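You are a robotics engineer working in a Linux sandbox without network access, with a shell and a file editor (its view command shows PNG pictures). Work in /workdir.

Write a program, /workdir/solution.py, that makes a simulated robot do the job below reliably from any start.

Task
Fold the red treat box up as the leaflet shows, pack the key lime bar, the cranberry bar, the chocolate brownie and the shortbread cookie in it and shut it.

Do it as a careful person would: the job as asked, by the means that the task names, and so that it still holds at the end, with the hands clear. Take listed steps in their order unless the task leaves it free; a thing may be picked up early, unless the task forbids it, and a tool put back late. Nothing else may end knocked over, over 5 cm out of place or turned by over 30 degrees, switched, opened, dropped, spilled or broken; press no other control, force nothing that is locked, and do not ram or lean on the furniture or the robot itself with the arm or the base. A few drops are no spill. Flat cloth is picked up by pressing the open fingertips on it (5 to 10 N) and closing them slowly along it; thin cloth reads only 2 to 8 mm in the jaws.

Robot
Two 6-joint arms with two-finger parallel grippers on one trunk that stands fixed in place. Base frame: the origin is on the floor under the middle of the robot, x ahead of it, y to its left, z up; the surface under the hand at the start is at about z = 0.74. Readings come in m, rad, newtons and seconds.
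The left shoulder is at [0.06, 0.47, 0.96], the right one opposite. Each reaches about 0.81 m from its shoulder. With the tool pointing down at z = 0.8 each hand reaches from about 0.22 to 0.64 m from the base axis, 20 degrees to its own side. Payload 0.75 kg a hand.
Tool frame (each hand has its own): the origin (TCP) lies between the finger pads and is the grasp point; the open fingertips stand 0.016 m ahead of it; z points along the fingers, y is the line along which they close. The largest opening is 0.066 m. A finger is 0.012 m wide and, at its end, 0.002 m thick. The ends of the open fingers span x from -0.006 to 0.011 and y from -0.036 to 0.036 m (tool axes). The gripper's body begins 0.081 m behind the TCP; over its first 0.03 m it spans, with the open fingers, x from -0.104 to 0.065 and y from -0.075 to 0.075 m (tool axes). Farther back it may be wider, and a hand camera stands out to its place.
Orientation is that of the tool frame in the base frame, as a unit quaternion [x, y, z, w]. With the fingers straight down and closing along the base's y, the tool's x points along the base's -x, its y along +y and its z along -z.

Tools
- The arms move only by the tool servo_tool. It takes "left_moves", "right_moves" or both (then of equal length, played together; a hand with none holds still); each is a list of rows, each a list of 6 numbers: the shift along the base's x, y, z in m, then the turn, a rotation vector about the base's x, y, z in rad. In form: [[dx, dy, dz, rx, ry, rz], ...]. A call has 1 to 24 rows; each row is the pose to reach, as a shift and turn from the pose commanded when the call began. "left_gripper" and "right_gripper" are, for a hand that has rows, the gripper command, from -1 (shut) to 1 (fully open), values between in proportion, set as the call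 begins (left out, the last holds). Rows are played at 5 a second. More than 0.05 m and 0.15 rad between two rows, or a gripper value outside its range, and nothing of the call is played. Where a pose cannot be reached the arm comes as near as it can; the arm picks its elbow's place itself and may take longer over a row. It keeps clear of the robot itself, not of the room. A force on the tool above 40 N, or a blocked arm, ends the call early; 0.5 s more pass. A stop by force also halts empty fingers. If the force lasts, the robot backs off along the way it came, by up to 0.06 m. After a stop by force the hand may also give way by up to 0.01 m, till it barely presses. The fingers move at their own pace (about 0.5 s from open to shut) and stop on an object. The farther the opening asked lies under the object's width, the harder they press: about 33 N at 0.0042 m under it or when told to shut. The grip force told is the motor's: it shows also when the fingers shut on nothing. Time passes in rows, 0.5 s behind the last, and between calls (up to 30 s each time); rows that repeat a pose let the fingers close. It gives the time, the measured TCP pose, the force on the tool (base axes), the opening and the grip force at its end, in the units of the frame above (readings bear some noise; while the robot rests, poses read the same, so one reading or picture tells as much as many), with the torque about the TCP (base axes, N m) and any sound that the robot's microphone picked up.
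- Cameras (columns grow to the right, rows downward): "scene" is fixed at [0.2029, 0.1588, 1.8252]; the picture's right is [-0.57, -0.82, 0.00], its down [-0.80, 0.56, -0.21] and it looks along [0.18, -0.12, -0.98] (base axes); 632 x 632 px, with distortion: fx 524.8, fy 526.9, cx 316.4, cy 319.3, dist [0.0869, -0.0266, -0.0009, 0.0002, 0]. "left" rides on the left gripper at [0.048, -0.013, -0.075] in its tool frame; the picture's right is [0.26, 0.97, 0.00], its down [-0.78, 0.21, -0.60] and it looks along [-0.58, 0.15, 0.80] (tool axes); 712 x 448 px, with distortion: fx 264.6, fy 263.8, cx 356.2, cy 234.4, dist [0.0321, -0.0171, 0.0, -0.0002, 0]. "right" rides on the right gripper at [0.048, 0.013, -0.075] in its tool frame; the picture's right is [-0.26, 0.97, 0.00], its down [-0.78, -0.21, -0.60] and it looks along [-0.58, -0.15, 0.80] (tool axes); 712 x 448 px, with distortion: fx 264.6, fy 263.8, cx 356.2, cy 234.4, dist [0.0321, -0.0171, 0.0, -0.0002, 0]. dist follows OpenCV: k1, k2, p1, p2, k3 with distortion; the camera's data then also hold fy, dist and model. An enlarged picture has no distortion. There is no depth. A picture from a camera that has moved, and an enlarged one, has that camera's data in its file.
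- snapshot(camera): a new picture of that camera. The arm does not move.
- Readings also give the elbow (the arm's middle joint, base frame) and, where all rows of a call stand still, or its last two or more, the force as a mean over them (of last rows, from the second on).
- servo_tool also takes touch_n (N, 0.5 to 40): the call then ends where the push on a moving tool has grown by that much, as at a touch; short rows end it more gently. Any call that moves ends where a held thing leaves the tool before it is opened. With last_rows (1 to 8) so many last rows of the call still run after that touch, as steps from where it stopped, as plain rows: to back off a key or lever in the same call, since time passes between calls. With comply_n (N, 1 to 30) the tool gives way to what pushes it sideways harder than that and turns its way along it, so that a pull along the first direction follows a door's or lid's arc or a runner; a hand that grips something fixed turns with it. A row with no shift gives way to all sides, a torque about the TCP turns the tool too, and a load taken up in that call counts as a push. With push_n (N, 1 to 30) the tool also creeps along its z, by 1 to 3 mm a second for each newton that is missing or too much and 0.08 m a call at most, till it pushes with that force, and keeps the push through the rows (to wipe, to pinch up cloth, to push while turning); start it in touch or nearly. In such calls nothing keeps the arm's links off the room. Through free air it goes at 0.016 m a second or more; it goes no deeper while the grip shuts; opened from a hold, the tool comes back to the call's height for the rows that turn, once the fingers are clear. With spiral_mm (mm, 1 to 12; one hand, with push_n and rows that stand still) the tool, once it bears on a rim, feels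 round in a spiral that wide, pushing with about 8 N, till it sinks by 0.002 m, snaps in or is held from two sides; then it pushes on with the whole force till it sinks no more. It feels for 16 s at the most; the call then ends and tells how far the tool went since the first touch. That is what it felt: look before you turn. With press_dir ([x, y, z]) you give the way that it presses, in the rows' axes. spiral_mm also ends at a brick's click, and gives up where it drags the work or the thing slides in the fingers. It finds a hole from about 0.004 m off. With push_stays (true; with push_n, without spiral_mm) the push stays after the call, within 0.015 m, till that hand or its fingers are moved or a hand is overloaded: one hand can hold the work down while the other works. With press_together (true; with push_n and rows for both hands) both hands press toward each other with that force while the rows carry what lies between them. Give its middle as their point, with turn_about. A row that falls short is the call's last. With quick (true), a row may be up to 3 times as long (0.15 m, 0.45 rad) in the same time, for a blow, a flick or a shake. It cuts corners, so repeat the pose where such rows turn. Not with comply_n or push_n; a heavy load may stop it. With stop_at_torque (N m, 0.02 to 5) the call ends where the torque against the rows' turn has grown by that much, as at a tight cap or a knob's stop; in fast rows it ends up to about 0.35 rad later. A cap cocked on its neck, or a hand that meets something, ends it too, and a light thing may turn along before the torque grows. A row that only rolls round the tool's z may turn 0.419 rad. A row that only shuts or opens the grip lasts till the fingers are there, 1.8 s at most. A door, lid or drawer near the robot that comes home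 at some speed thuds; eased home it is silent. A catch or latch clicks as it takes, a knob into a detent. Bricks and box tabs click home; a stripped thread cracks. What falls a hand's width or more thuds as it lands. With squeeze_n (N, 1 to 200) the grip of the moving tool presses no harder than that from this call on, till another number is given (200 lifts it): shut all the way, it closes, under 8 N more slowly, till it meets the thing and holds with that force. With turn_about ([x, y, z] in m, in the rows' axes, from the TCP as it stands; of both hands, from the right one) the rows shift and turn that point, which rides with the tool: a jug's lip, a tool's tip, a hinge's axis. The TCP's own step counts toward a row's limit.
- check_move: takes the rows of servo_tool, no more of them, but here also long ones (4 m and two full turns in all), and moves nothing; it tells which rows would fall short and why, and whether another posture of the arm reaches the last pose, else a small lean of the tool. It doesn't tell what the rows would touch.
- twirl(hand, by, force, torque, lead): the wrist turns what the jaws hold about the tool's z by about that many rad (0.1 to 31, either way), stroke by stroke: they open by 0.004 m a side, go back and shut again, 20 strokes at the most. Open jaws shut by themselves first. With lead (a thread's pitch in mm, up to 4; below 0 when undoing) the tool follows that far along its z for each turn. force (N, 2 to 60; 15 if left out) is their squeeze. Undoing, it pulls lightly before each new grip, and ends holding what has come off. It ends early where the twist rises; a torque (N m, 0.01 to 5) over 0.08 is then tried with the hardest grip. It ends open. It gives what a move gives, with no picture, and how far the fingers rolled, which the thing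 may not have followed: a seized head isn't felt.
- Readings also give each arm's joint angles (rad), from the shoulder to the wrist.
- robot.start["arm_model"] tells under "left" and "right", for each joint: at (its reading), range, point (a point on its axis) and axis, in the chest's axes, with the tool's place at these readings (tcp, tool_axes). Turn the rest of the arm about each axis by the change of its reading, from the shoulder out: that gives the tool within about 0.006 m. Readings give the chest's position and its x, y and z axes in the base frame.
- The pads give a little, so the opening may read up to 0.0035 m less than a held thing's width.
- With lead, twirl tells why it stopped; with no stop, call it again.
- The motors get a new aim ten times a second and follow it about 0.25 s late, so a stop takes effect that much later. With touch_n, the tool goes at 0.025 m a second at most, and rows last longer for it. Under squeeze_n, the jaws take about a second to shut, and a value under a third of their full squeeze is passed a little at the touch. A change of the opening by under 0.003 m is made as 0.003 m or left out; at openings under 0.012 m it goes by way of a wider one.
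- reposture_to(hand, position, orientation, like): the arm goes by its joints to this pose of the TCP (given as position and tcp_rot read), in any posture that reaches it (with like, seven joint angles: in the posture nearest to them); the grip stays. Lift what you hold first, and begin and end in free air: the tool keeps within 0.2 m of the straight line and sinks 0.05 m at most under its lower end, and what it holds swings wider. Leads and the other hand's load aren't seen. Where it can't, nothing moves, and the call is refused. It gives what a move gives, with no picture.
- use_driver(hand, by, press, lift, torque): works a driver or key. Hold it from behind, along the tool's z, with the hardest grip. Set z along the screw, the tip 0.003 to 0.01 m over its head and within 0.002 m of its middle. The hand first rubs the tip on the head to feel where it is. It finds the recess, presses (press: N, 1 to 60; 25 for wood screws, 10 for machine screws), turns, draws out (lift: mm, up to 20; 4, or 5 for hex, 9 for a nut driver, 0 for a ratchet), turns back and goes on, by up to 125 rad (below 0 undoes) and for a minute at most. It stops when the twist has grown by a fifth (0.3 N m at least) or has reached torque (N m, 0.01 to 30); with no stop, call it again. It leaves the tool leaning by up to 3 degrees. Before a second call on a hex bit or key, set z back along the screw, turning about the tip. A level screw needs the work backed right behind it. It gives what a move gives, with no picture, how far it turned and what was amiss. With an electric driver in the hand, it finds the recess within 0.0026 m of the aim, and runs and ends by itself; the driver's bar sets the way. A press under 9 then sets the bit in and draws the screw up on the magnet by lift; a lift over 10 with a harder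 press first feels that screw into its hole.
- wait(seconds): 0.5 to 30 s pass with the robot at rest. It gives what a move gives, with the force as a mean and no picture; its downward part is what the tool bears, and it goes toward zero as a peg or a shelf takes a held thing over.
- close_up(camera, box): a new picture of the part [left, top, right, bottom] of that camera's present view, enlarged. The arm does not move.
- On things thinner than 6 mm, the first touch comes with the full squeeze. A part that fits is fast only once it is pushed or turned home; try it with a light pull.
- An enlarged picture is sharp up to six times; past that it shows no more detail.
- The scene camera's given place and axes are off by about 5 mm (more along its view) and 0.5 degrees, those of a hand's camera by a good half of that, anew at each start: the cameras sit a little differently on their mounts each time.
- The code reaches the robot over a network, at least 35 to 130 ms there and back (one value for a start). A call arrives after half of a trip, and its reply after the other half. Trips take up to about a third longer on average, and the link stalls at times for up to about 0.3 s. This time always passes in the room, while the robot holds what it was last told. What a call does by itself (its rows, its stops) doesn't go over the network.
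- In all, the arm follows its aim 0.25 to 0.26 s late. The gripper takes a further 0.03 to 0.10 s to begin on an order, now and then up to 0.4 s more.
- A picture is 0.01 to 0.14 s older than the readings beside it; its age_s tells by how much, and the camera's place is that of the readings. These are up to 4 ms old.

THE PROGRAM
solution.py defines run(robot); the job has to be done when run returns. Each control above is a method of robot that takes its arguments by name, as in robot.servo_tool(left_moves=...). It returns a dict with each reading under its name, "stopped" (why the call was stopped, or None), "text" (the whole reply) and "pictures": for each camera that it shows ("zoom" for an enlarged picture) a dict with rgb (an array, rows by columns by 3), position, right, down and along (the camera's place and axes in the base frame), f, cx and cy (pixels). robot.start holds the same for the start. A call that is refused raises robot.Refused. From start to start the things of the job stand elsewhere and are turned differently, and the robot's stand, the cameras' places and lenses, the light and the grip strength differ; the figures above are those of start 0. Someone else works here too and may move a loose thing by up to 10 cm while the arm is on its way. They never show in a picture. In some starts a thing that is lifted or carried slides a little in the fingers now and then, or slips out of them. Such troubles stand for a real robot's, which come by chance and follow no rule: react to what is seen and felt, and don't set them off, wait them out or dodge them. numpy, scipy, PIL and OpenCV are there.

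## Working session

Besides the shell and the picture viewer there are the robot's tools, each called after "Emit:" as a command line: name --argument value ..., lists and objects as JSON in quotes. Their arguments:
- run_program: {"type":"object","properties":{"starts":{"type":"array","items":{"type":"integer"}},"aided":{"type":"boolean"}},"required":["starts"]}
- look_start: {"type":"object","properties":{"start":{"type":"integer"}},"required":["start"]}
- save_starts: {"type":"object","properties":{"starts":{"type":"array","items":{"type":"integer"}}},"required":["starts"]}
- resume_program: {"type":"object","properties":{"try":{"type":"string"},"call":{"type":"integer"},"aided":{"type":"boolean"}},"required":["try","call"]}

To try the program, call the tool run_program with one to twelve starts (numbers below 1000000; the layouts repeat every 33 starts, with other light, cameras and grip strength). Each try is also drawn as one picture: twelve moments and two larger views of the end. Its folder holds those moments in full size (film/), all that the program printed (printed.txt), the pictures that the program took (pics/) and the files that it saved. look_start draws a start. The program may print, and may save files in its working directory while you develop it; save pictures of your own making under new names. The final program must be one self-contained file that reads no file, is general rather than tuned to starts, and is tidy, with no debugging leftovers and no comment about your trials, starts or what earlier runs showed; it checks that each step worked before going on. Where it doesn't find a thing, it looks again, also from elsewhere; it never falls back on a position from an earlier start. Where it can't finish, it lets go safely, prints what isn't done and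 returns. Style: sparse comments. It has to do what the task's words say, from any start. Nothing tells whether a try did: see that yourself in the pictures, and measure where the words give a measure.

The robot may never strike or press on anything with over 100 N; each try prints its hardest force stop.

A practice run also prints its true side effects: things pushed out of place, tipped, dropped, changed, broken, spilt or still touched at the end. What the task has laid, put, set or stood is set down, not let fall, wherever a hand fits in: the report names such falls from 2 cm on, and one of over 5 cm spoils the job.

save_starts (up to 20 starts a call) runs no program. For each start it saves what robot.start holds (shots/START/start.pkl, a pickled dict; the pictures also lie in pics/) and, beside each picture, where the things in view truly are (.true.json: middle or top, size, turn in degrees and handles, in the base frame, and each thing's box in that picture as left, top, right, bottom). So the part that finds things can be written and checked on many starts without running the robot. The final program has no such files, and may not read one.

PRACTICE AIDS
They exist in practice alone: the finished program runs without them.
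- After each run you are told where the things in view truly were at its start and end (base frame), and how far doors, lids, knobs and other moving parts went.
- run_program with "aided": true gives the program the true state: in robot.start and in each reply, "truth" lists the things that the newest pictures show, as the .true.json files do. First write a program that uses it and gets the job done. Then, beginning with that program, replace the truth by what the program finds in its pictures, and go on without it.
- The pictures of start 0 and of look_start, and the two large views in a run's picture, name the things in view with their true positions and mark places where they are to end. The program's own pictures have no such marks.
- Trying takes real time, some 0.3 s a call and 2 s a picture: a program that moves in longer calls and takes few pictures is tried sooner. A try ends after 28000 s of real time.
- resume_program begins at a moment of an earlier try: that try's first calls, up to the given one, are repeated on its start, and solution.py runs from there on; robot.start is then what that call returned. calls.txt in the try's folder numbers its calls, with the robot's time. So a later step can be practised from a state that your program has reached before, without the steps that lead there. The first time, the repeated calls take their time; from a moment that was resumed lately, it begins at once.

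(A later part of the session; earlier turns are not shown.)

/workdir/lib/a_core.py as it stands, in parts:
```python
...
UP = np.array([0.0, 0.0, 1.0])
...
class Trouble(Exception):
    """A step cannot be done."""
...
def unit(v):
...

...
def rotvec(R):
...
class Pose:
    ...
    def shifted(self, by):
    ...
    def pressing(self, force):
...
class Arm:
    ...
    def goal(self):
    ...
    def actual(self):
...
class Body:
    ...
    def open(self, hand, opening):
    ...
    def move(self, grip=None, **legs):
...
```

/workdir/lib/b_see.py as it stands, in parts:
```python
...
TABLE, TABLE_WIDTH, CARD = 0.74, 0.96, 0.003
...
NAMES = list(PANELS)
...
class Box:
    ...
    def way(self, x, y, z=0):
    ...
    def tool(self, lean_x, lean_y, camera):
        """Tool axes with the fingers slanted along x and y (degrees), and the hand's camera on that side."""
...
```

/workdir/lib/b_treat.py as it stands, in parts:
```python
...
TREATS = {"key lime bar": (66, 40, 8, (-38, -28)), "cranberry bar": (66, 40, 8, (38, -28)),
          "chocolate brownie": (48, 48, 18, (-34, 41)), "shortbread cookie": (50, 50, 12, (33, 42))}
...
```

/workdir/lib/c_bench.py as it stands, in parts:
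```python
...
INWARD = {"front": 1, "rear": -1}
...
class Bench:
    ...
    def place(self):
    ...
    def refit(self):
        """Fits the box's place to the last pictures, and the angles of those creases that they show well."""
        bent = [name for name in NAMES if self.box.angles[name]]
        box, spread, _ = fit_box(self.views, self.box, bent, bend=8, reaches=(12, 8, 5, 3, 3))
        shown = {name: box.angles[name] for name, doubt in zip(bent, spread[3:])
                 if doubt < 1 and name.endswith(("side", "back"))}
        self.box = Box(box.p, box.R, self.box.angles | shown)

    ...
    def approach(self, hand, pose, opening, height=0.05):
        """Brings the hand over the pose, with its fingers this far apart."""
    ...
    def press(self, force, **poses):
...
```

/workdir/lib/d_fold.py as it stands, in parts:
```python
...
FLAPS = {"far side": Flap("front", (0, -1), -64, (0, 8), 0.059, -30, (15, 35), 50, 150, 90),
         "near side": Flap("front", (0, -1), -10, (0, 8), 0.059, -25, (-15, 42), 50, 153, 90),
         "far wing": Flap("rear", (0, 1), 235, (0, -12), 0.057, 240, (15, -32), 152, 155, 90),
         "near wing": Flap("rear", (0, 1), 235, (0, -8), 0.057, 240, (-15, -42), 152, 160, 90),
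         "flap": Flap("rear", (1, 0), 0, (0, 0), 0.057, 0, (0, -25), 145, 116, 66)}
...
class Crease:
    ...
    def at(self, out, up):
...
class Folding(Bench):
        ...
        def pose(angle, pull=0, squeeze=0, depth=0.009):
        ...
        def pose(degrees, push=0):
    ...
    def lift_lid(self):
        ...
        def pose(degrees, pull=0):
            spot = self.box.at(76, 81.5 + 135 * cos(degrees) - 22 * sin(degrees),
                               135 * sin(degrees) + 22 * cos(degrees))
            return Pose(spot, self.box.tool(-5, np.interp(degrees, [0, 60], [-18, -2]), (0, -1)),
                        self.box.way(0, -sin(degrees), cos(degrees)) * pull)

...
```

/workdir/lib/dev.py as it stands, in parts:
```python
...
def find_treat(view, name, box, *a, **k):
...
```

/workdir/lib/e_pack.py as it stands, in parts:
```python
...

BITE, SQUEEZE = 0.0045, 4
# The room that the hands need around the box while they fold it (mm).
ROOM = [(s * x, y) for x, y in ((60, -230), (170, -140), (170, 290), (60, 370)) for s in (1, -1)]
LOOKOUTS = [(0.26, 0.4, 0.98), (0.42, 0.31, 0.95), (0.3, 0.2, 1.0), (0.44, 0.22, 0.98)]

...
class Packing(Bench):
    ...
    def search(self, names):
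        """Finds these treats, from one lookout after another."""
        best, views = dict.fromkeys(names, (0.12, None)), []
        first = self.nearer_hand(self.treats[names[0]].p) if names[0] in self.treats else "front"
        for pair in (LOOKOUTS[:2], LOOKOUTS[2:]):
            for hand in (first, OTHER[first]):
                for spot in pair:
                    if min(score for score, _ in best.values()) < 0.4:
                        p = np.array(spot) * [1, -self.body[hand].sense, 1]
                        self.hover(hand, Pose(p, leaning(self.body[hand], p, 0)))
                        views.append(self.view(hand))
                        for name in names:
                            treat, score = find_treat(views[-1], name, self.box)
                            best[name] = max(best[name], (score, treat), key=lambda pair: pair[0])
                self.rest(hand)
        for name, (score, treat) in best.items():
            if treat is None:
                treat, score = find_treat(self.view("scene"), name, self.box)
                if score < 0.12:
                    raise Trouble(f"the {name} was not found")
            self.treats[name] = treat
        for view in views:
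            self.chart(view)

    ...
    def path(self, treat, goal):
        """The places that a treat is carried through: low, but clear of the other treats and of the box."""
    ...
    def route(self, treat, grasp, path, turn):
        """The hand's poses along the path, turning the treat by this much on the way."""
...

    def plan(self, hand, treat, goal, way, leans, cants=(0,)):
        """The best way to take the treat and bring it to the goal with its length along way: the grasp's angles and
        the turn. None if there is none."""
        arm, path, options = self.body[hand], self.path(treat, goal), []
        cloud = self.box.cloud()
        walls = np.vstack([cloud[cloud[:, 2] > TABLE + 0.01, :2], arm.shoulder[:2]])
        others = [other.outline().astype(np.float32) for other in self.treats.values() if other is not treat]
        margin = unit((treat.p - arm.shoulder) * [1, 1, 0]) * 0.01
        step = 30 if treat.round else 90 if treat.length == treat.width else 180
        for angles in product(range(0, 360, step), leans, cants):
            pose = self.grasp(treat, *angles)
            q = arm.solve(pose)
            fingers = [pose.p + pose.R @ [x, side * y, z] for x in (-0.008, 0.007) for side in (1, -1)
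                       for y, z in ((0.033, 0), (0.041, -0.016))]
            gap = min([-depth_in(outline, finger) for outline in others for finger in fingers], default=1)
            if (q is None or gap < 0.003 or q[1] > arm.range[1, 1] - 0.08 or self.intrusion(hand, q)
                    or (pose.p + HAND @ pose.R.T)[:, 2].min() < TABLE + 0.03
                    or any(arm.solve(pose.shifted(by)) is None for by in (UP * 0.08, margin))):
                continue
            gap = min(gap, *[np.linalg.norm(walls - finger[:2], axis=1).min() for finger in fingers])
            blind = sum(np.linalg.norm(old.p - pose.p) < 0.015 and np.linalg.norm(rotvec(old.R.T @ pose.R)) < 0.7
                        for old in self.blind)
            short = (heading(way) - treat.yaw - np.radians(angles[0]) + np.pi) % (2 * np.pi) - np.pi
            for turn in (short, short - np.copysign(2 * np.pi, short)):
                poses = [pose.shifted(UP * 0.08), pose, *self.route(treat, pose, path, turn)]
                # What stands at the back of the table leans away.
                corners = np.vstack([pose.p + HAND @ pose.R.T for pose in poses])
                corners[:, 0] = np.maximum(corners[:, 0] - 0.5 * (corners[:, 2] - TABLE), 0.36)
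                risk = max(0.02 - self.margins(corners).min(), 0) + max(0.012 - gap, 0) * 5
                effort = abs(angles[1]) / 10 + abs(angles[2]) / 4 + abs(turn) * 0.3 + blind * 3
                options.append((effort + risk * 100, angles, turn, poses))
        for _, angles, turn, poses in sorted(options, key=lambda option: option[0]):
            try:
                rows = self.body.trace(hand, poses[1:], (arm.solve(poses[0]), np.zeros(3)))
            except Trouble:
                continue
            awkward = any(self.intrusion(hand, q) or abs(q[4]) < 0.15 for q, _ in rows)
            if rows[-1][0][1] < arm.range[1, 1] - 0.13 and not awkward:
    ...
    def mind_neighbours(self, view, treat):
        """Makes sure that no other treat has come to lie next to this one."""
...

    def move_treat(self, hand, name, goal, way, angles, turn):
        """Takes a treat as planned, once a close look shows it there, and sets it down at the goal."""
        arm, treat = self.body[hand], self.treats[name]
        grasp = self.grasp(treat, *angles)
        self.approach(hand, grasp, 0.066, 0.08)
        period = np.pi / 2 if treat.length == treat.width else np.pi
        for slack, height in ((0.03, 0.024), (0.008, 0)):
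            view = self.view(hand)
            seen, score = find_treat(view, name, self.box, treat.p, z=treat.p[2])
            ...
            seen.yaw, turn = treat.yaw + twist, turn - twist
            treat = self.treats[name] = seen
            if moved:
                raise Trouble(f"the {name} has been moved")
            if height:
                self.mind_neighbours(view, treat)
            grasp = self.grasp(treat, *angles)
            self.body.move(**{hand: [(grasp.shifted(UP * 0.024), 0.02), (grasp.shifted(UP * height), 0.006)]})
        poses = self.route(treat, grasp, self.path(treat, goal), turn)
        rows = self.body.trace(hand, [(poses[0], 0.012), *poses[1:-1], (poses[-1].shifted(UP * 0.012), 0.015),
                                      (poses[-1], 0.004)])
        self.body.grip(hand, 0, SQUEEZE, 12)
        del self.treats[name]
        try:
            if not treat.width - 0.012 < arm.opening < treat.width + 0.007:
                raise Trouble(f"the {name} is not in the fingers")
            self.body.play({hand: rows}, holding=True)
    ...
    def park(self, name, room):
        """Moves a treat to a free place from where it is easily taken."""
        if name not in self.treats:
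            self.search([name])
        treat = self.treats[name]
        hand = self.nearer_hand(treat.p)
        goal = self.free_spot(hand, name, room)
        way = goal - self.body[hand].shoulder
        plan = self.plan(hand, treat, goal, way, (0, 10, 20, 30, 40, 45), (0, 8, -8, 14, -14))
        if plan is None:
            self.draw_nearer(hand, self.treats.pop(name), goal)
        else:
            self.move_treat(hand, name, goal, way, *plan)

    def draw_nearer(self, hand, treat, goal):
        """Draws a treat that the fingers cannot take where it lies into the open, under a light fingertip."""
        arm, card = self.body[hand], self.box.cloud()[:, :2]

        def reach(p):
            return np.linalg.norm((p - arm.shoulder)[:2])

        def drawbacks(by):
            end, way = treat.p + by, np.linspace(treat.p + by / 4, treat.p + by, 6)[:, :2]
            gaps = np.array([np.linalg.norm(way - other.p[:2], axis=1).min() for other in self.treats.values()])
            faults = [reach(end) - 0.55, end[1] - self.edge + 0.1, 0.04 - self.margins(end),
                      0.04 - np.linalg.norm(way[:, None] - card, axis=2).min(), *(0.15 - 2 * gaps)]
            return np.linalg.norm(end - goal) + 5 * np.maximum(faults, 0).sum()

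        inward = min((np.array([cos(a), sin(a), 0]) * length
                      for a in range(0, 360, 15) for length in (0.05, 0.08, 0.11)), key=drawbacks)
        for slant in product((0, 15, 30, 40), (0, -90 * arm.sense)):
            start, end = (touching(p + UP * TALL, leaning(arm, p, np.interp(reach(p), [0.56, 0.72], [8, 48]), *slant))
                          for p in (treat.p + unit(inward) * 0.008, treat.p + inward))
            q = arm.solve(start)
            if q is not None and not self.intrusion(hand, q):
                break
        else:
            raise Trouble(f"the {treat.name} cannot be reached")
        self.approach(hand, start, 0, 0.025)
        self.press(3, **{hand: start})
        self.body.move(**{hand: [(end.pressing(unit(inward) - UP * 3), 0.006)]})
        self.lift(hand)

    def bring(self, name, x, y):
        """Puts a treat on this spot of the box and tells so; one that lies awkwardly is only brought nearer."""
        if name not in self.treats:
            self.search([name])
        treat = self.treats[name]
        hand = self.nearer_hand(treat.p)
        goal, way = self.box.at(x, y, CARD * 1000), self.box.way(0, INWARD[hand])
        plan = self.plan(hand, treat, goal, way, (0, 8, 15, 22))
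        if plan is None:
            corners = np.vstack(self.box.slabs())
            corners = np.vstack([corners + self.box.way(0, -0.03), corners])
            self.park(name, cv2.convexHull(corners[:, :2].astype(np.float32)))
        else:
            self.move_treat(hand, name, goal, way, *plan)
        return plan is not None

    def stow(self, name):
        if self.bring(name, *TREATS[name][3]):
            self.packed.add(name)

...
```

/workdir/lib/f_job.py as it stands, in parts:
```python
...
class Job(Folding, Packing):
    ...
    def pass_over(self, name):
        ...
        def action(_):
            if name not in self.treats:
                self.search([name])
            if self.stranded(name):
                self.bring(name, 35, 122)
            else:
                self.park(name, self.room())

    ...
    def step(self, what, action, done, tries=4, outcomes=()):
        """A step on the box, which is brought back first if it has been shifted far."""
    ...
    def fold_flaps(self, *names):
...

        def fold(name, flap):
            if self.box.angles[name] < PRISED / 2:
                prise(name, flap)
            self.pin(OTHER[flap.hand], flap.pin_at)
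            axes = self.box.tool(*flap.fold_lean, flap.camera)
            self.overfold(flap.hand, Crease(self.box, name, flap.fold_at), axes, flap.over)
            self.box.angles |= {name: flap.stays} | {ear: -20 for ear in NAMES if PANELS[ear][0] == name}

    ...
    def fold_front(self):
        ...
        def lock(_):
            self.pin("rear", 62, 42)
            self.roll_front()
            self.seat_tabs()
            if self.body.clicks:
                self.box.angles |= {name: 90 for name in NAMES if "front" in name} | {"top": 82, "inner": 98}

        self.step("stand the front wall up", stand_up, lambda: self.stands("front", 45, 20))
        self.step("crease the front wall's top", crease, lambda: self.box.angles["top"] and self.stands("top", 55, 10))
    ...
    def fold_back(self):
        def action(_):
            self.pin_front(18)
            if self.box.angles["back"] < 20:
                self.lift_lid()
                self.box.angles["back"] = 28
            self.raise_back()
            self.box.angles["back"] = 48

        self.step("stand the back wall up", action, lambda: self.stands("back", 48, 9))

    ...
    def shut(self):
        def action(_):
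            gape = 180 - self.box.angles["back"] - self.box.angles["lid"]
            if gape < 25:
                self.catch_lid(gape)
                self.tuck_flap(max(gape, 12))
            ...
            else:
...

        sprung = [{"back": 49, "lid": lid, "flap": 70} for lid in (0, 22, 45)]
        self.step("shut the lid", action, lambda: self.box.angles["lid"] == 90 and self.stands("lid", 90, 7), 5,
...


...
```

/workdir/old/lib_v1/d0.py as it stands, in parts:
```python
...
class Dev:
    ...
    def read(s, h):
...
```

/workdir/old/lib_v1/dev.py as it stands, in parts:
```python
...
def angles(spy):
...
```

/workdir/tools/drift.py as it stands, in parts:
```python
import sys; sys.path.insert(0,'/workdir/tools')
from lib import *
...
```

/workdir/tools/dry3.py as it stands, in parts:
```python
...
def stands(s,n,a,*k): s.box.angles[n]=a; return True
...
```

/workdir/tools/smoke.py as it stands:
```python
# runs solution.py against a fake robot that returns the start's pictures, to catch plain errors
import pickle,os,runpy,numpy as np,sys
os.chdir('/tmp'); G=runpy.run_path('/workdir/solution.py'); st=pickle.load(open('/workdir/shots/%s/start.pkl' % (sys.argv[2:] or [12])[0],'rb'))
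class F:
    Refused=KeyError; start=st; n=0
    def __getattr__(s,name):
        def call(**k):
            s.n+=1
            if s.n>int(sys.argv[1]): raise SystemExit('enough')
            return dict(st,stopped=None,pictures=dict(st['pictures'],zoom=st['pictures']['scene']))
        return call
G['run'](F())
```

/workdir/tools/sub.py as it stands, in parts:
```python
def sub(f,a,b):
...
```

```bash
cd /workdir && cp -r lib old/lib_067 && cat tools/sub.py && cat > /tmp/ed1.py <<'E'
import sys; sys.path.insert(0,'/workdir/tools')
from sub import *
# sides are held once the front wall is locked
sub('c_','''        bent = [name for name in NAMES if self.box.angles[name]]
        box, spread''','''        locked = self.box.angles["inner"] > 90
        bent = [name for name in NAMES if self.box.angles[name] and not (locked and name.endswith("side"))]
        box, spread''')
sub('f_','''                self.box.angles |= {name: 90 for name in NAMES if "front" in name} | {"top": 82, "inner": 98}
''','''                self.box.angles |= {name: 90 for name in NAMES if "front" in name}
                self.box.angles |= {"top": 82, "inner": 98, "near side": 95, "far side": 95}
''')
# wings
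sub('d_','''(15, -32), 152, 155, 90),''','''(15, -32), 152, 156, 96),''')
sub('d_','''(-15, -42), 152, 160, 90),''','''(-15, -42), 152, 160, 96),''')
sub('d_','''self.box.tool(-5, np.interp(degrees, [0, 60], [-18, -2]), (0, -1))''','''self.box.tool(5, np.interp(degrees, [0, 60], [-18, -2]), (0, -1))''')
sub('f_','''        def fold(name, flap):
''','''        def fold(name, flap, extra=0):
''')
sub('f_','''axes, flap.over)
''','''axes, flap.over + extra)
''')
sub('f_','''        for name in names:
            self.step(f"fold the {name} up", lambda _: fold(name, FLAPS[name]),
                      lambda: self.stands(name, FLAPS[name].stays, 20))
''','''        for name in names:
            flap = FLAPS[name]
            self.step(f"fold the {name} up", lambda _: fold(name, flap), lambda: self.stands(name, flap.stays, 20))
            # A wing that does not lean inward would land on its side wall.
            if "wing" in name and not self.stands(name, flap.stays, 0):
                self.step(f"fold the {name} in", lambda _: fold(name, flap, 3),
                          lambda: self.stands(name, flap.stays, 20))
''')
sub('f_','''            self.box.angles["back"] = 48

        self.step("stand the back wall up", action, lambda: self.stands("back", 48, 9))''','''            self.box.angles["back"] = 42

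        self.step("stand the back wall up", action, lambda: self.stands("back", 42, 9))''')
sub('f_','''{"back": 49, "lid": lid''','''{"back": 48, "lid": lid''')
# hand-over may use any slant
sub('e_','''BITE, SQUEEZE = 0.0045, 4
''','''BITE, SQUEEZE = 0.0045, 4
# The slants of a grasp, along a treat and across it, for which there is room in the open and in the box (degrees).
OPEN, NARROW = ((0, 10, 20, 30, 40, 45), (0, 8, -8, 14, -14)), ((0, 8, 15, 22), (0,))
''')
sub('e_','''def plan(self, hand, treat, goal, way, leans, cants=(0,)):''','''def plan(self, hand, treat, goal, way, slants):''')
sub('e_','''product(range(0, 360, step), leans, cants):''','''product(range(0, 360, step), *slants):''')
sub('e_','''way, (0, 10, 20, 30, 40, 45), (0, 8, -8, 14, -14))''','''way, OPEN)''')
sub('e_','''def bring(self, name, x, y):''','''def bring(self, name, spot, slants):''')
sub('e_','''self.box.at(x, y, CARD * 1000), self.box.way(0, INWARD[hand])
        plan = self.plan(hand, treat, goal, way, (0, 8, 15, 22))''','''self.box.at(*spot, CARD * 1000), self.box.way(0, INWARD[hand])
        plan = self.plan(hand, treat, goal, way, slants)''')
sub('e_','''self.bring(name, *TREATS[name][3]):''','''self.bring(name, TREATS[name][3], NARROW):''')
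sub('f_','''self.bring(name, 35, 122)''','''self.bring(name, (35, 122), OPEN)''')
# close look
sub('e_','''            blind = sum(np.linalg.norm(old.p - pose.p) < 0.015 and np.linalg.norm(rotvec(old.R.T @ pose.R)) < 0.7
                        for old in self.blind)
''','''''')
sub('e_','''abs(turn) * 0.3 + blind * 3''','''abs(turn) * 0.3 + self.blindness(pose) * 3''')
sub('e_','''    def plan(self,''','''    def blindness(self, grasp):
        """How often a treat was not seen where it should be from over such a grasp."""
        return sum(np.linalg.norm(old.p - grasp.p) < 0.015 and np.linalg.norm(rotvec(old.R.T @ grasp.R)) < 0.7
                   for old in self.blind)

    def plan(self,''')
s=open('/workdir/lib/e_pack.py').read()
a=s.index('    def move_treat('); b=s.index('        poses = self.route(treat, grasp, self.path(treat, goal), turn)')
s=s[:a]+'''    def confirm(self, view, treat, grasp, slack):
        """The treat as seen from over the grasp, provided that it still lies within slack of its place."""
        name, period = treat.name, np.pi / 2 if treat.length == treat.width else np.pi
        seen, score = find_treat(view, name, self.box, treat.p, z=treat.p[2])
        twist = 0 if treat.round else (seen.yaw - treat.yaw + period / 2) % period - period / 2
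        seen.yaw, self.treats[name] = treat.yaw + twist, seen
        if score < 0.15 or np.linalg.norm(seen.p - treat.p) > slack or abs(twist) > slack * 20:
            # Glare or shadow may be the reason as well, so another grasp is preferred if it is found here again.
            self.blind.append(grasp)
            if score < 0.15:
                del self.treats[name]
            raise Trouble(f"the {name} is no longer seen in its place")
        return seen

    def move_treat(self, hand, name, goal, way, angles, turn):
        """Takes a treat as planned, once a close look shows it there, and sets it down at the goal."""
        arm, treat = self.body[hand], self.treats[name]
        grasp, yaw = self.grasp(treat, *angles), treat.yaw + turn
        self.approach(hand, grasp, 0.066, 0.08)
        view = self.view(hand)
        treat = self.confirm(view, treat, grasp, 0.03)
        self.mind_neighbours(view, treat)
        grasp = self.grasp(treat, *angles)
        self.body.move(**{hand: [(grasp.shifted(UP * 0.024), 0.02)]})
        if not self.blindness(grasp):
            treat = self.confirm(self.view(hand), treat, grasp, 0.008)
            grasp = self.grasp(treat, *angles)
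        self.body.move(**{hand: [grasp.shifted(UP * 0.024), (grasp, 0.006)]})
'''+s[b:].replace('self.path(treat, goal), turn)','self.path(treat, goal), yaw - treat.yaw)',1)
open('/workdir/lib/e_pack.py','w').write(s)
# drawing: feel for the top
sub('e_','''        self.press(3, **{hand: start})
        self.body.move(**{hand: [(end.pressing(unit(inward) - UP * 3), 0.006)]})''','''        self.press(3, **{hand: start})
        for _ in range(3):
            # Close to the shoulder, so light a force is lost in a millimetre or two.
            sunk = UP * min(arm.actual().p[2] - start.p[2], 0)
            start, end = start.shifted(sunk), end.shifted(sunk)
            self.body.move(**{hand: [start.pressing(-UP * 3)]})
        self.body.move(**{hand: [(end.pressing(unit(inward) - UP * 3), 0.006)]})''')
E
python3 /tmp/ed1.py && ./mk exp/full.py && grep -n "turn, turn\|def move_treat" -A32 lib/e_pack.py | sed -n 1,50p; cat exp/full.py
```

```text
def sub(f,a,b):
    f=f if '/' in f else [x for x in __import__('glob').glob('/workdir/lib/*.py') if x.split('/')[-1].startswith(f)][0]
    s=open(f).read(); assert s.count(a)==1,(f,a,s.count(a)); open(f,'w').write(s.replace(a,b))
def cut(f,a,b,new):
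    """replace from the start of a up to (not including) b"""
    f=f if '/' in f else [x for x in __import__('glob').glob('/workdir/lib/*.py') if x.split('/')[-1].startswith(f)][0]
    s=open(f).read(); assert s.count(a)==1,(f,a,s.count(a)); i=s.index(a); k=s.index(b,i+1) if b else len(s); open(f,'w').write(s[:i]+new+s[k:])
139:    def move_treat(self, hand, name, goal, way, angles, turn):
140-        """Takes a treat as planned, once a close look shows it there, and sets it down at the goal."""
141-        arm, treat = self.body[hand], self.treats[name]
142-        grasp, yaw = self.grasp(treat, *angles), treat.yaw + turn
143-        self.approach(hand, grasp, 0.066, 0.08)
144-        view = self.view(hand)
145-        treat = self.confirm(view, treat, grasp, 0.03)
146-        self.mind_neighbours(view, treat)
147-        grasp = self.grasp(treat, *angles)
148-        self.body.move(**{hand: [(grasp.shifted(UP * 0.024), 0.02)]})
149-        if not self.blindness(grasp):
150-            treat = self.confirm(self.view(hand), treat, grasp, 0.008)
151-            grasp = self.grasp(treat, *angles)
152-        self.body.move(**{hand: [grasp.shifted(UP * 0.024), (grasp, 0.006)]})
153-        poses = self.route(treat, grasp, self.path(treat, goal), yaw - treat.yaw)
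154-        rows = self.body.trace(hand, [(poses[0], 0.012), *poses[1:-1], (poses[-1].shifted(UP * 0.012), 0.015),
155-                                      (poses[-1], 0.004)])
156-        self.body.grip(hand, 0, SQUEEZE, 12)
157-        del self.treats[name]
158-        try:
159-            if not treat.width - 0.012 < arm.opening < treat.width + 0.007:
160-                raise Trouble(f"the {name} is not in the fingers")
161-            self.body.play({hand: rows}, holding=True)
162-        except Trouble:
163-            self.put_back(hand, [grasp, *poses[:-1]])
164-            raise
165-        self.treats[name] = Treat(name, goal, heading(way))
166-        self.body.open(hand, treat.width + 0.009)
167-        self.body.move(**{hand: [(poses[-1].shifted(UP * 0.024), 0.008),
168-                                 *[pose.shifted(UP * 0.02) for pose in poses[-2::-1] if pose.p[2] > TABLE + 0.045]]})
169-
170-    def put_back(self, hand, poses):
171-        """After a mishap: takes what may still be in the fingers back along its way, and raises the hand."""
def run(robot): stages(fresh(robot))
```

```bash
cd /workdir; ./mk exp/full.py && (timeout 280 python3 tools/smoke.py 30 | tail -3 & timeout 280 python3 tools/dry3.py 29 2>&1 | tail -25; wait)
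```

```text
edge 0.3800000000000009
   drawn key lime bar [0.56 0.35] [0.55 0.27]
   move rear key [0.555 0.266] [0.38  0.037] (0, 10, 0) -89
   move front key [0.38  0.037] [ 0.55 -0.32] (180, 10, 0) -73
   drawn cranberry bar [0.72 0.18] [0.63 0.23]
   move rear cra [0.627 0.233] [0.38  0.037] (0, 0, 14) -10
   move front cra [0.38  0.037] [ 0.38 -0.37] (180, 10, 0) -73
   move rear cho [0.313 0.301] [0.38  0.037] (270, 0, 0) 35
   move front cho [0.38  0.037] [ 0.36 -0.46] (90, 10, 0) 2
29 get_ready 274s lim=7[move_treat<move_treat] shelf=29[approach<draw_nearer[0.53 0.36 0.95][0.52 0.32 0.85]] q4=15[move_treat<move_treat]
29 fold_sides 118s 
29 fold_ears 100s 
29 fold_front 137s hands=28[lift<seat_tabs]
29 fold_lid 186s shelf=39[hook<overfold[0.43 0.35 1.02][0.52 0.16 0.78]]
29 fold_back 65s shelf=36[approach<push_back_up[0.44 0.35 1.04][0.51 0.28 0.98]]
   move front key [ 0.55 -0.32] [ 0.453 -0.113] (0, 8, 0) 73
   move front cra [ 0.38 -0.37] [ 0.377 -0.113] (0, 0, 0) 73
   move front cho [ 0.36 -0.46] [ 0.449 -0.044] (90, 0, 0) -2
   move front sho [ 0.519 -0.442] [ 0.382 -0.043] (210, 0, 0) 5
29 pack 91s 
29 shut 52s box=-10[tuck_flap<action] fingers=1[hover<rest]
enough
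```

```bash
cd /workdir && cat tools/dry3.py; ls shots; timeout 250 python3 tools/dry3.py 3 2>&1 | tail -12
```

```text
# kinematic clearance check with faked vision: dry3.py START [stage ...]
import sys,pickle,os,json,glob,numpy as np
from scipy.spatial import cKDTree
from scipy.spatial.transform import Rotation as Rot
G={}; exec(compile(''.join(open(f'/workdir/lib/{n}.py').read() for n in ('a_core','b_see','b_treat','c_bench','d_fold','e_pack','f_job')),'solution.py','exec'),G); globals().update({k:v for k,v in G.items() if not k.startswith('__')})
S=int(sys.argv[1]); st=pickle.load(open(f'/workdir/shots/{S}/start.pkl','rb')); T={}
for fn in glob.glob(f'/workdir/shots/{S}/pics/000_*.true.json'):
    d=json.load(open(fn)); T.update({t['name']:t for t in (d['things'] if isinstance(d,dict) else d)})
src=open('/workdir/tools/dry2.py').read(); exec(src[src.index('def grid'):src.index('class Fake')])
class Fake:
    Refused=RuntimeError; start=st; w={'left':0.066,'right':0.066}; t=0
    def reply(s):
        r=dict(st,clock=s.t,stopped=None,text='',heard='click click')
        for a in j.body.arms.values():
            h=a.name; p,R=a.chain(a.aim)[:2]; r[h+'_position']=list(p); r[h+'_tcp_rot']=list(Rot.from_matrix(R).as_quat()); r[h+'_joint angles']=list(np.insert(a.aim,2,0)); r[h+'_gripper_width']=s.w[h]
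        return r
    def reposture_to(s,hand,like,**k): next(a for a in j.body.arms.values() if a.name==hand).aim=np.delete(like,2); s.t+=2.5; return s.reply()
    def servo_tool(s,**k): s.t+=0.6+0.2*max(len(v) for n,v in k.items() if 'moves' in n); return s.reply()
    def wait(s,seconds): s.t+=seconds; return s.reply()
f=Fake(); j=Job(f); t=T['red treat box']; REV=abs(t['yaw'])<90; B0=Box([*t['centre'][:2],0.74],rot(UP*np.radians(t['yaw']))@np.diag([-1 if REV else 1,1,1]))
W={n:Treat(n,[*T[n]['centre'][:2],0.74],np.radians(T[n]['yaw'])) for n in TREATS}; SC=View(st['pictures']['scene']); CUR=[None]
Bench.view=lambda s,*a:SC; Bench.locate=lambda s,o=():s.box.angles.update(o[0] if o else {}); Bench.survey=lambda s:(s.chart(SC),s.rest('rear','front'),REV and s.body.swap(),setattr(s,'box',B0),paint(s),s.chart(SC),s.rest(*HANDS),print('edge',s.edge))
def paint(s): s.table[np.ix_((MAP_X>0.3)&(MAP_X<0.6),(MAP_Y>(-0.56 if REV else -0.46))&(MAP_Y<float(os.environ.get('EDGE',{29:0.385,62:0.385,95:0.385,3:0.6,7:0.6,18:0.555,16:0.5,19:0.52}.get(S,0.48)))))]=1
def stands(s,n,a,*k): s.box.angles[n]=a; return True
Job.ear_angle=lambda s,n:s.box.angles[n]
if os.environ.get('SHIFT'):
    for h,a in j.body.arms.items(): a.shift=np.array(eval(os.environ['SHIFT']))*[1,INWARD[h],1]/1000
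Bench.stands=stands; G['fit_view']=lambda *a:(None,0); cal=Bench.calibrate; Bench.calibrate=lambda s,h:cal(s,h) or True
Packing.mind_neighbours=lambda *a:None
def ft(v,n,*a,**k): CUR[0]=n; return Treat(n,W[n].p,W[n].yaw),0.9
G['find_treat']=ft; mt=Packing.move_treat
def move_treat(s,h,n,goal,way,angles,turn):
    print('   move',h,n[:3],W[n].p[:2].round(3),goal[:2].round(3),angles,round(np.degrees(turn))); mt(s,h,n,goal,way,angles,turn); W[n]=s.treats[n]
Packing.move_treat=move_treat
dn=Packing.draw_nearer
def draw_nearer(s,h,t,g):
    dn(s,h,t,g); W[t.name]=Treat(t.name,s.body[h].goal().p*[1,1,0]+UP*0.74,t.yaw); print('   drawn',t.name,t.p[:2].round(2),W[t.name].p[:2].round(2))
Packing.draw_nearer=draw_nearer
if os.environ.get("OFF"):
    db=Folding.drag_box; x,y,a=eval(os.environ["OFF"]); Job.in_place=lambda s,*k:getattr(s,"dragged",0)
    def drag(s): db(s); s.dragged=1; s.box=Box(s.place.at(x,y),rot(UP*np.radians(a))@s.place.R,s.box.angles)
    Folding.drag_box=drag
if os.environ.get("RETRY"):
    rf=Folding.roll_front; Folding.roll_front=lambda s:(rf(s),s.seat_tabs(),s.rest("front"),rf(s))
DYN=os.environ.get('DYN'); M={}; play0=Body.play
def note(k,v,info=''):
    if k not in M or v<M[k][0]: M[k]=(v,info)
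def play(b,rows,grip=None,**o):
    if os.environ.get('V'): print(sys._getframe(2).f_code.co_name,{h:b[h].pose(r[-1][0]).p.round(3) for h,r in rows.items()})
    for h,w in (grip or {}).items(): f.w[b[h].name]=W[CUR[0]].width if o.get('squeeze_n')==SQUEEZE else w+0.007 if 11<o.get('squeeze_n',0)<18 else w
    tag=sys._getframe(1); names=[]
    while tag and len(names)<4:
        if tag.f_code.co_name not in ('move','<module>','anchor','travel'): names.append(f'{tag.f_code.co_name}')
        tag=tag.f_back
    tag='<'.join(names[:2]); T=cKDTree(j.box.cloud()); C={h:cloud(b[h].name,f.w[b[h].name]) for h in HANDS}
    for i in range(0,max([len(r) for r in rows.values()]+[0]),2):
        V={}
        for h in HANDS:
            a=b[h]; q=rows[h][min(i,len(rows[h])-1)][0] if h in rows else a.aim; p,R,_,pts=a.chain(q); p=p+a.shift; pts=pts+a.shift; body,fin=(c@R.T+p for c in C[h])
            fore=pts[2]+(pts[3]-pts[2])*np.linspace(0,1,16)[:,None]; V[h]=np.vstack([body,fin]),fore
            if h in rows:
                note('table',body[:,2].min()-0.74,tag); note('box',min(T.query(body)[0].min(),T.query(fore)[0].min()-0.035),tag); A=np.vstack([body,fin])
                if 'dry' in o: note('fingers',T.query(fin)[0].min(),tag)
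                note('leaflet',(0.60+0.55*(A[:,2]-0.74)-A[:,0]).min(),tag); note('lim',np.minimum(q-a.range[:,0],a.range[:,1]-q).min()/1000*57.3,tag)
                B_=np.vstack([A,fore+[0,0.03,0]]); note('shelf',np.maximum((0.47 if REV else 0.41)-B_[:,0],(0.385 if REV else j.edge if DYN else 0.44)-B_[:,1]).min(),tag+str(B_[np.maximum(0.47-B_[:,0],0.385-B_[:,1]).argmin()].round(2))+str(p.round(2))); low=A[A[:,2]<0.86]; note('platform',(low[:,0].min() if len(low) else 1)-0.17,tag)
                if 'dry' not in o: note('q4',abs(q[4])/1000*57.3,tag); prev=rows[h][min(i,len(rows[h])-1)-1][0] if 0<i else a.aim; note('-dq',-abs(q-prev).max()*57.3/1000,tag)
        (A,fa),(B,fb)=V['front'],V['rear']; tb=cKDTree(B)
        note('hands',min(tb.query(A)[0].min(),tb.query(fa)[0].min()-0.035,cKDTree(A).query(fb)[0].min()-0.035),tag)
    if 'dry' not in o: return play0(b,rows,grip,**o)
anchor0=Body.anchor
def anchor(b,h,q):
    a=b[h]; play(b,{h:[(a.aim+(q-a.aim)*t,np.zeros(3)) for t in np.linspace(0,1,20)[1:]]},dry=True); anchor0(b,h,q)
Body.anchor=anchor; Body.play=play
lim=dict(table=25,box=15,leaflet=-150,q4=15,lim=8,platform=20,hands=30,fingers=12,shelf=40 if REV else 15); lim['-dq']=-17
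for s in sys.argv[2:] or ('get_ready','fold_sides','fold_ears','fold_front','fold_lid','fold_back','pack','shut'):
    M.clear(); t0=f.t
    if s=='fold': j.box.angles|={n:90 for n in NAMES if n!='floor'}|dict(back=48,lid=0,flap=66); continue
    try: getattr(j,s)()
    except Trouble as e: print('TROUBLE',e)
    print(S,s,f'{f.t-t0:.0f}s',' '.join(f"{k}={v*1000:.0f}[{i}]" for k,(v,i) in M.items() if v*1000<lim[k]))
0
1
10
11
12
13
14
15
16
17
18
19
2
20
21
22
23
24
25
26
27
28
29
3
4
5
6
62
7
8
9
95
3 fold_sides 118s 
3 fold_ears 100s 
3 fold_front 137s hands=28[lift<seat_tabs]
3 fold_lid 181s 
3 fold_back 54s 
   move front key [0.346 0.375] [0.453 0.113] (0, 0, 0) 19
   move front cra [0.614 0.514] [0.59 0.48] (180, 0, 14) -14
   move front cra [0.59 0.48] [0.377 0.113] (0, 0, 0) -91
   move front cho [0.404 0.469] [0.449 0.044] (0, 0, 0) 1
   move rear sho [ 0.53 -0.31] [0.382 0.043] (300, 22, 0) 131
3 pack 120s shelf=-131[approach<move_treat[0.63 0.55 0.9 ][0.62 0.51 0.85]]
3 shut 47s box=-3[tuck_flap<action] fingers=1[hover<rest]
```

Emit:
run_program --starts '[56,95,128,89,161,53,54,55,57,59,60,61]' --aided true

```text
start 56: the program ran to its end; ended at 1097 s after 562 calls; force stops 0; side effects: none; picture: runs/068_start56/film.png
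truly, at the start (base frame, m): red treat box middle [0.409, 0.093, 0.741], turned 166.0 degrees; key lime bar middle [0.37, 0.394, 0.749], turned 153.0 degrees; red treat box inside top [0.409, 0.091, 0.743], turned 166.0 degrees; cranberry bar middle [0.494, 0.35, 0.749], turned -139.0 degrees; chocolate brownie middle [0.679, 0.306, 0.749], turned 147.0 degrees; shortbread cookie middle [0.488, -0.385, 0.749], turned 28.0 degrees; red treat box right back ear middle [0.277, 0.017, 0.741], turned to 0.0 degrees (shut 90.0, open 0.0); red treat box inner wall middle [0.448, 0.248, 0.741], turned to 0.0 degrees (shut 90.0, open 0.0); red treat box right front ear middle [0.328, 0.224, 0.741], turned to -0.0 degrees (shut 90.0, open 0.0); red treat box right lid wing middle [0.261, -0.086, 0.741], turned to 0.0 degrees (shut 90.0, open 0.0); red treat box wall top middle [0.441, 0.222, 0.741], turned to -0.0 degrees (shut 90.0, open 0.0); red treat box back wall middle [0.384, -0.01, 0.741], turned to -0.0 degrees (shut 90.0, open 0.0); flashlight battery middle [0.546, 0.58, 0.889], turned -90.0 degrees; red treat box front wall middle [0.435, 0.196, 0.741], turned to -0.0 degrees (shut 90.0, open 0.0); red treat box lid middle [0.359, -0.107, 0.741], turned to 0.0 degrees (shut 90.0, open 0.0); red treat box right side middle [0.302, 0.12, 0.741], turned to 0.0 degrees (shut 90.0, open 0.0)
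truly, at the end (base frame, m): red treat box middle [0.424, 0.096, 0.741], turned -179.0 degrees; key lime bar middle [0.459, 0.122, 0.752], turned 88.0 degrees; red treat box inside top [0.424, 0.094, 0.743], turned -179.0 degrees; cranberry bar middle [0.383, 0.127, 0.752], turned -91.0 degrees; chocolate brownie middle [0.455, 0.052, 0.752], turned 91.0 degrees; shortbread cookie middle [0.389, 0.056, 0.752], turned 151.0 degrees; red treat box wall top middle [0.423, 0.174, 0.789], turned to 94.7 degrees (shut 90.0, open 0.0); red treat box front wall middle [0.423, 0.178, 0.766], turned to 89.4 degrees (shut 90.0, open 0.0); red treat box lid flap middle [0.423, 0.166, 0.771], turned to 87.4 degrees (shut 90.0, open 0.0); red treat box inner wall middle [0.423, 0.171, 0.765], turned to 84.4 degrees (shut 90.0, open 0.0); red treat box right front ear middle [0.365, 0.173, 0.766], turned to 89.6 degrees (shut 90.0, open 0.0); red treat box left front ear middle [0.48, 0.175, 0.766], turned to 89.6 degrees (shut 90.0, open 0.0); red treat box lid middle [0.424, 0.089, 0.79], turned to 92.2 degrees (shut 90.0, open 0.0); flashlight battery middle [0.546, 0.58, 0.889], turned -90.0 degrees; red treat box right lid wing middle [0.343, 0.091, 0.772], turned to 93.4 degrees (shut 90.0, open 0.0); red treat box right side middle [0.337, 0.095, 0.766], turned to 89.8 degrees (shut 90.0, open 0.0)
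truly, parts that move: red treat box right back ear turns from 90 (shut) to 0 (open) degrees: 0 at the start, -35.2 to 157.1 on the way, 90.1 at the end; red treat box inner wall turns from 90 (shut) to 0 (open) degrees: 0 at the start, 0 to 109.6 on the way, 84.4 at the end; red treat box right front ear turns from 90 (shut) to 0 (open) degrees: -0 at the start, -35.2 to 149.4 on the way, 89.6 at the end; red treat box right lid wing turns from 90 (shut) to 0 (open) degrees: 0 at the start, 0 to 162.5 on the way, 93.4 at the end; red treat box wall top turns from 90 (shut) to 0 (open) degrees: -0 at the start, -3.2 to 98.2 on the way, 94.7 at the end; red treat box back wall turns from 90 (shut) to 0 (open) degrees: -0 at the start, -0.9 to 90.5 on the way, 87.4 at the end; red treat box front wall turns from 90 (shut) to 0 (open) degrees: -0 at the start, -1.4 to 90.6 on the way, 89.4 at the end; red treat box lid turns from 90 (shut) to 0 (open) degrees: 0 at the start, -1.2 to 92.2 on the way, 92.2 at the end
DONE shut c562 t1097

start 95: the program ran to its end; ended at 1244 s after 692 calls; force stops 0; side effects: none; picture: runs/068_start95/film.png
truly, at the start (base frame, m): red treat box middle [0.419, 0.009, 0.741], turned -19.0 degrees; key lime bar middle [0.555, 0.346, 0.749], turned -1.0 degrees; red treat box inside top [0.42, 0.011, 0.743], turned -19.0 degrees; cranberry bar middle [0.722, 0.178, 0.749], turned -80.0 degrees; chocolate brownie middle [0.313, 0.301, 0.749], turned -35.0 degrees; shortbread cookie middle [0.519, -0.442, 0.749], turned -125.0 degrees; red treat box inner wall middle [0.368, -0.143, 0.741], turned to 0.0 degrees (shut 90.0, open 0.0); red treat box wall top middle [0.377, -0.117, 0.741], turned to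 -0.0 degrees (shut 90.0, open 0.0); red treat box front wall middle [0.386, -0.091, 0.741], turned to -0.0 degrees (shut 90.0, open 0.0); red treat box left front ear middle [0.28, -0.057, 0.741], turned to -0.0 degrees (shut 90.0, open 0.0); red treat box right front ear middle [0.49, -0.128, 0.741], turned to -0.0 degrees (shut 90.0, open 0.0); red treat box left side middle [0.315, 0.044, 0.741], turned to 0.0 degrees (shut 90.0, open 0.0); flashlight battery middle [0.549, 0.644, 0.889], turned -90.0 degrees; red treat box right side middle [0.524, -0.026, 0.741], turned to 0.0 degrees (shut 90.0, open 0.0); flashlight battery middle [0.545, 0.561, 0.889], turned -90.0 degrees; red treat box back wall middle [0.453, 0.109, 0.741], turned to -0.0 degrees (shut 90.0, open 0.0)
truly, at the end (base frame, m): red treat box middle [0.417, -0.092, 0.741], turned -6.0 degrees; key lime bar middle [0.449, -0.123, 0.752], turned -92.0 degrees; red treat box inside top [0.417, -0.091, 0.743], turned -6.0 degrees; cranberry bar middle [0.371, -0.127, 0.752], turned -95.0 degrees; chocolate brownie middle [0.448, -0.058, 0.752], turned -96.0 degrees; shortbread cookie middle [0.385, -0.046, 0.752], turned -131.0 degrees; flashlight battery middle [0.546, 0.48, 0.889], turned -90.0 degrees; red treat box wall top middle [0.409, -0.17, 0.789], turned to 93.0 degrees (shut 90.0, open 0.0); red treat box lid flap middle [0.41, -0.162, 0.782], turned to 90.0 degrees (shut 90.0, open 0.0); red treat box front wall middle [0.409, -0.174, 0.766], turned to 89.4 degrees (shut 90.0, open 0.0); red treat box inner wall middle [0.41, -0.167, 0.766], turned to 86.1 degrees (shut 90.0, open 0.0); red treat box right front ear middle [0.466, -0.176, 0.765], turned to 89.6 degrees (shut 90.0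, open 0.0); red treat box left front ear middle [0.352, -0.165, 0.765], turned to 89.6 degrees (shut 90.0, open 0.0); flashlight battery middle [0.643, 0.474, 0.889], turned -90.0 degrees; flashlight battery middle [0.545, 0.561, 0.889], turned -90.0 degrees; red treat box lid middle [0.418, -0.085, 0.796], turned to 88.3 degrees (shut 90.0, open 0.0)
truly, parts that move: red treat box inner wall turns from 90 (shut) to 0 (open) degrees: 0 at the start, 0 to 108.9 on the way, 86.1 at the end; red treat box wall top turns from 90 (shut) to 0 (open) degrees: -0 at the start, -0.5 to 97.7 on the way, 93 at the end; red treat box front wall turns from 90 (shut) to 0 (open) degrees: -0 at the start, -0.3 to 90.6 on the way, 89.4 at the end; red treat box left front ear turns from 90 (shut) to 0 (open) degrees: -0 at the start, -59.1 to 146.9 on the way, 89.6 at the end; red treat box right front ear turns from 90 (shut) to 0 (open) degrees: -0 at the start, -67.6 to 148.8 on the way, 89.6 at the end; red treat box left side turns from 90 (shut) to 0 (open) degrees: 0 at the start, 0 to 154.8 on the way, 90.4 at the end; red treat box right side turns from 90 (shut) to 0 (open) degrees: 0 at the start, 0 to 157.6 on the way, 91.4 at the end; red treat box back wall turns from 90 (shut) to 0 (open) degrees: -0 at the start, -1.3 to 90.6 on the way, 87 at the end
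pack the cranberry bar: stopped in row 8 (right hand): the held thing left the tool; the commanded pose is now the measured one
pack the cranberry bar: stopped in row 11 (right hand): the held thing left the tool; the commanded pose is now the measured one
DONE shut c691 t1244

start 128: the program ran to its end; ended at 1218 s after 648 calls; force stops 0; side effects: none; picture: runs/068_start128/film.png
truly, at the start (base frame, m): red treat box middle [0.419, 0.009, 0.741], turned -19.0 degrees; key lime bar middle [0.555, 0.346, 0.749], turned -1.0 degrees; red treat box inside top [0.42, 0.011, 0.743], turned -19.0 degrees; cranberry bar middle [0.722, 0.178, 0.749], turned -80.0 degrees; chocolate brownie middle [0.313, 0.301, 0.749], turned -35.0 degrees; shortbread cookie middle [0.519, -0.442, 0.749], turned -125.0 degrees; red treat box left lid wing middle [0.391, 0.24, 0.741], turned to 0.0 degrees (shut 90.0, open 0.0); red treat box front wall middle [0.386, -0.091, 0.741], turned to -0.0 degrees (shut 90.0, open 0.0); red treat box wall top middle [0.377, -0.117, 0.741], turned to -0.0 degrees (shut 90.0, open 0.0); red treat box left back ear middle [0.348, 0.144, 0.741], turned to 0.0 degrees (shut 90.0, open 0.0); red treat box left front ear middle [0.28, -0.057, 0.741], turned to -0.0 degrees (shut 90.0, open 0.0); red treat box inner wall middle [0.368, -0.143, 0.741], turned to 0.0 degrees (shut 90.0, open 0.0); red treat box left side middle [0.315, 0.044, 0.741], turned to 0.0 degrees (shut 90.0, open 0.0); red treat box lid middle [0.485, 0.204, 0.741], turned to 0.0 degrees (shut 90.0, open 0.0); red treat box back wall middle [0.453, 0.109, 0.741], turned to -0.0 degrees (shut 90.0, open 0.0); red treat box right front ear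 middle [0.49, -0.128, 0.741], turned to -0.0 degrees (shut 90.0, open 0.0)
truly, at the end (base frame, m): red treat box middle [0.417, -0.094, 0.741], turned -5.0 degrees; key lime bar middle [0.451, -0.123, 0.752], turned -94.0 degrees; red treat box inside top [0.417, -0.093, 0.743], turned -5.0 degrees; cranberry bar middle [0.374, -0.118, 0.752], turned -92.0 degrees; chocolate brownie middle [0.449, -0.063, 0.752], turned -96.0 degrees; shortbread cookie middle [0.383, -0.05, 0.752], turned -130.0 degrees; flashlight battery middle [0.546, 0.48, 0.889], turned -90.0 degrees; red treat box wall top middle [0.41, -0.173, 0.789], turned to 94.0 degrees (shut 90.0, open 0.0); red treat box front wall middle [0.41, -0.176, 0.766], turned to 89.4 degrees (shut 90.0, open 0.0); red treat box lid flap middle [0.411, -0.164, 0.77], turned to 87.0 degrees (shut 90.0, open 0.0); red treat box inner wall middle [0.41, -0.169, 0.765], turned to 85.1 degrees (shut 90.0, open 0.0); red treat box right front ear middle [0.467, -0.178, 0.766], turned to 89.6 degrees (shut 90.0, open 0.0); red treat box left front ear middle [0.353, -0.168, 0.766], turned to 89.6 degrees (shut 90.0, open 0.0); red treat box lid middle [0.417, -0.087, 0.789], turned to 92.6 degrees (shut 90.0, open 0.0); flashlight battery middle [0.545, 0.561, 0.889], turned -90.0 degrees; red treat box right lid wing middle [0.497, -0.098, 0.771], turned to 95.7 degrees (shut 90.0, open 0.0)
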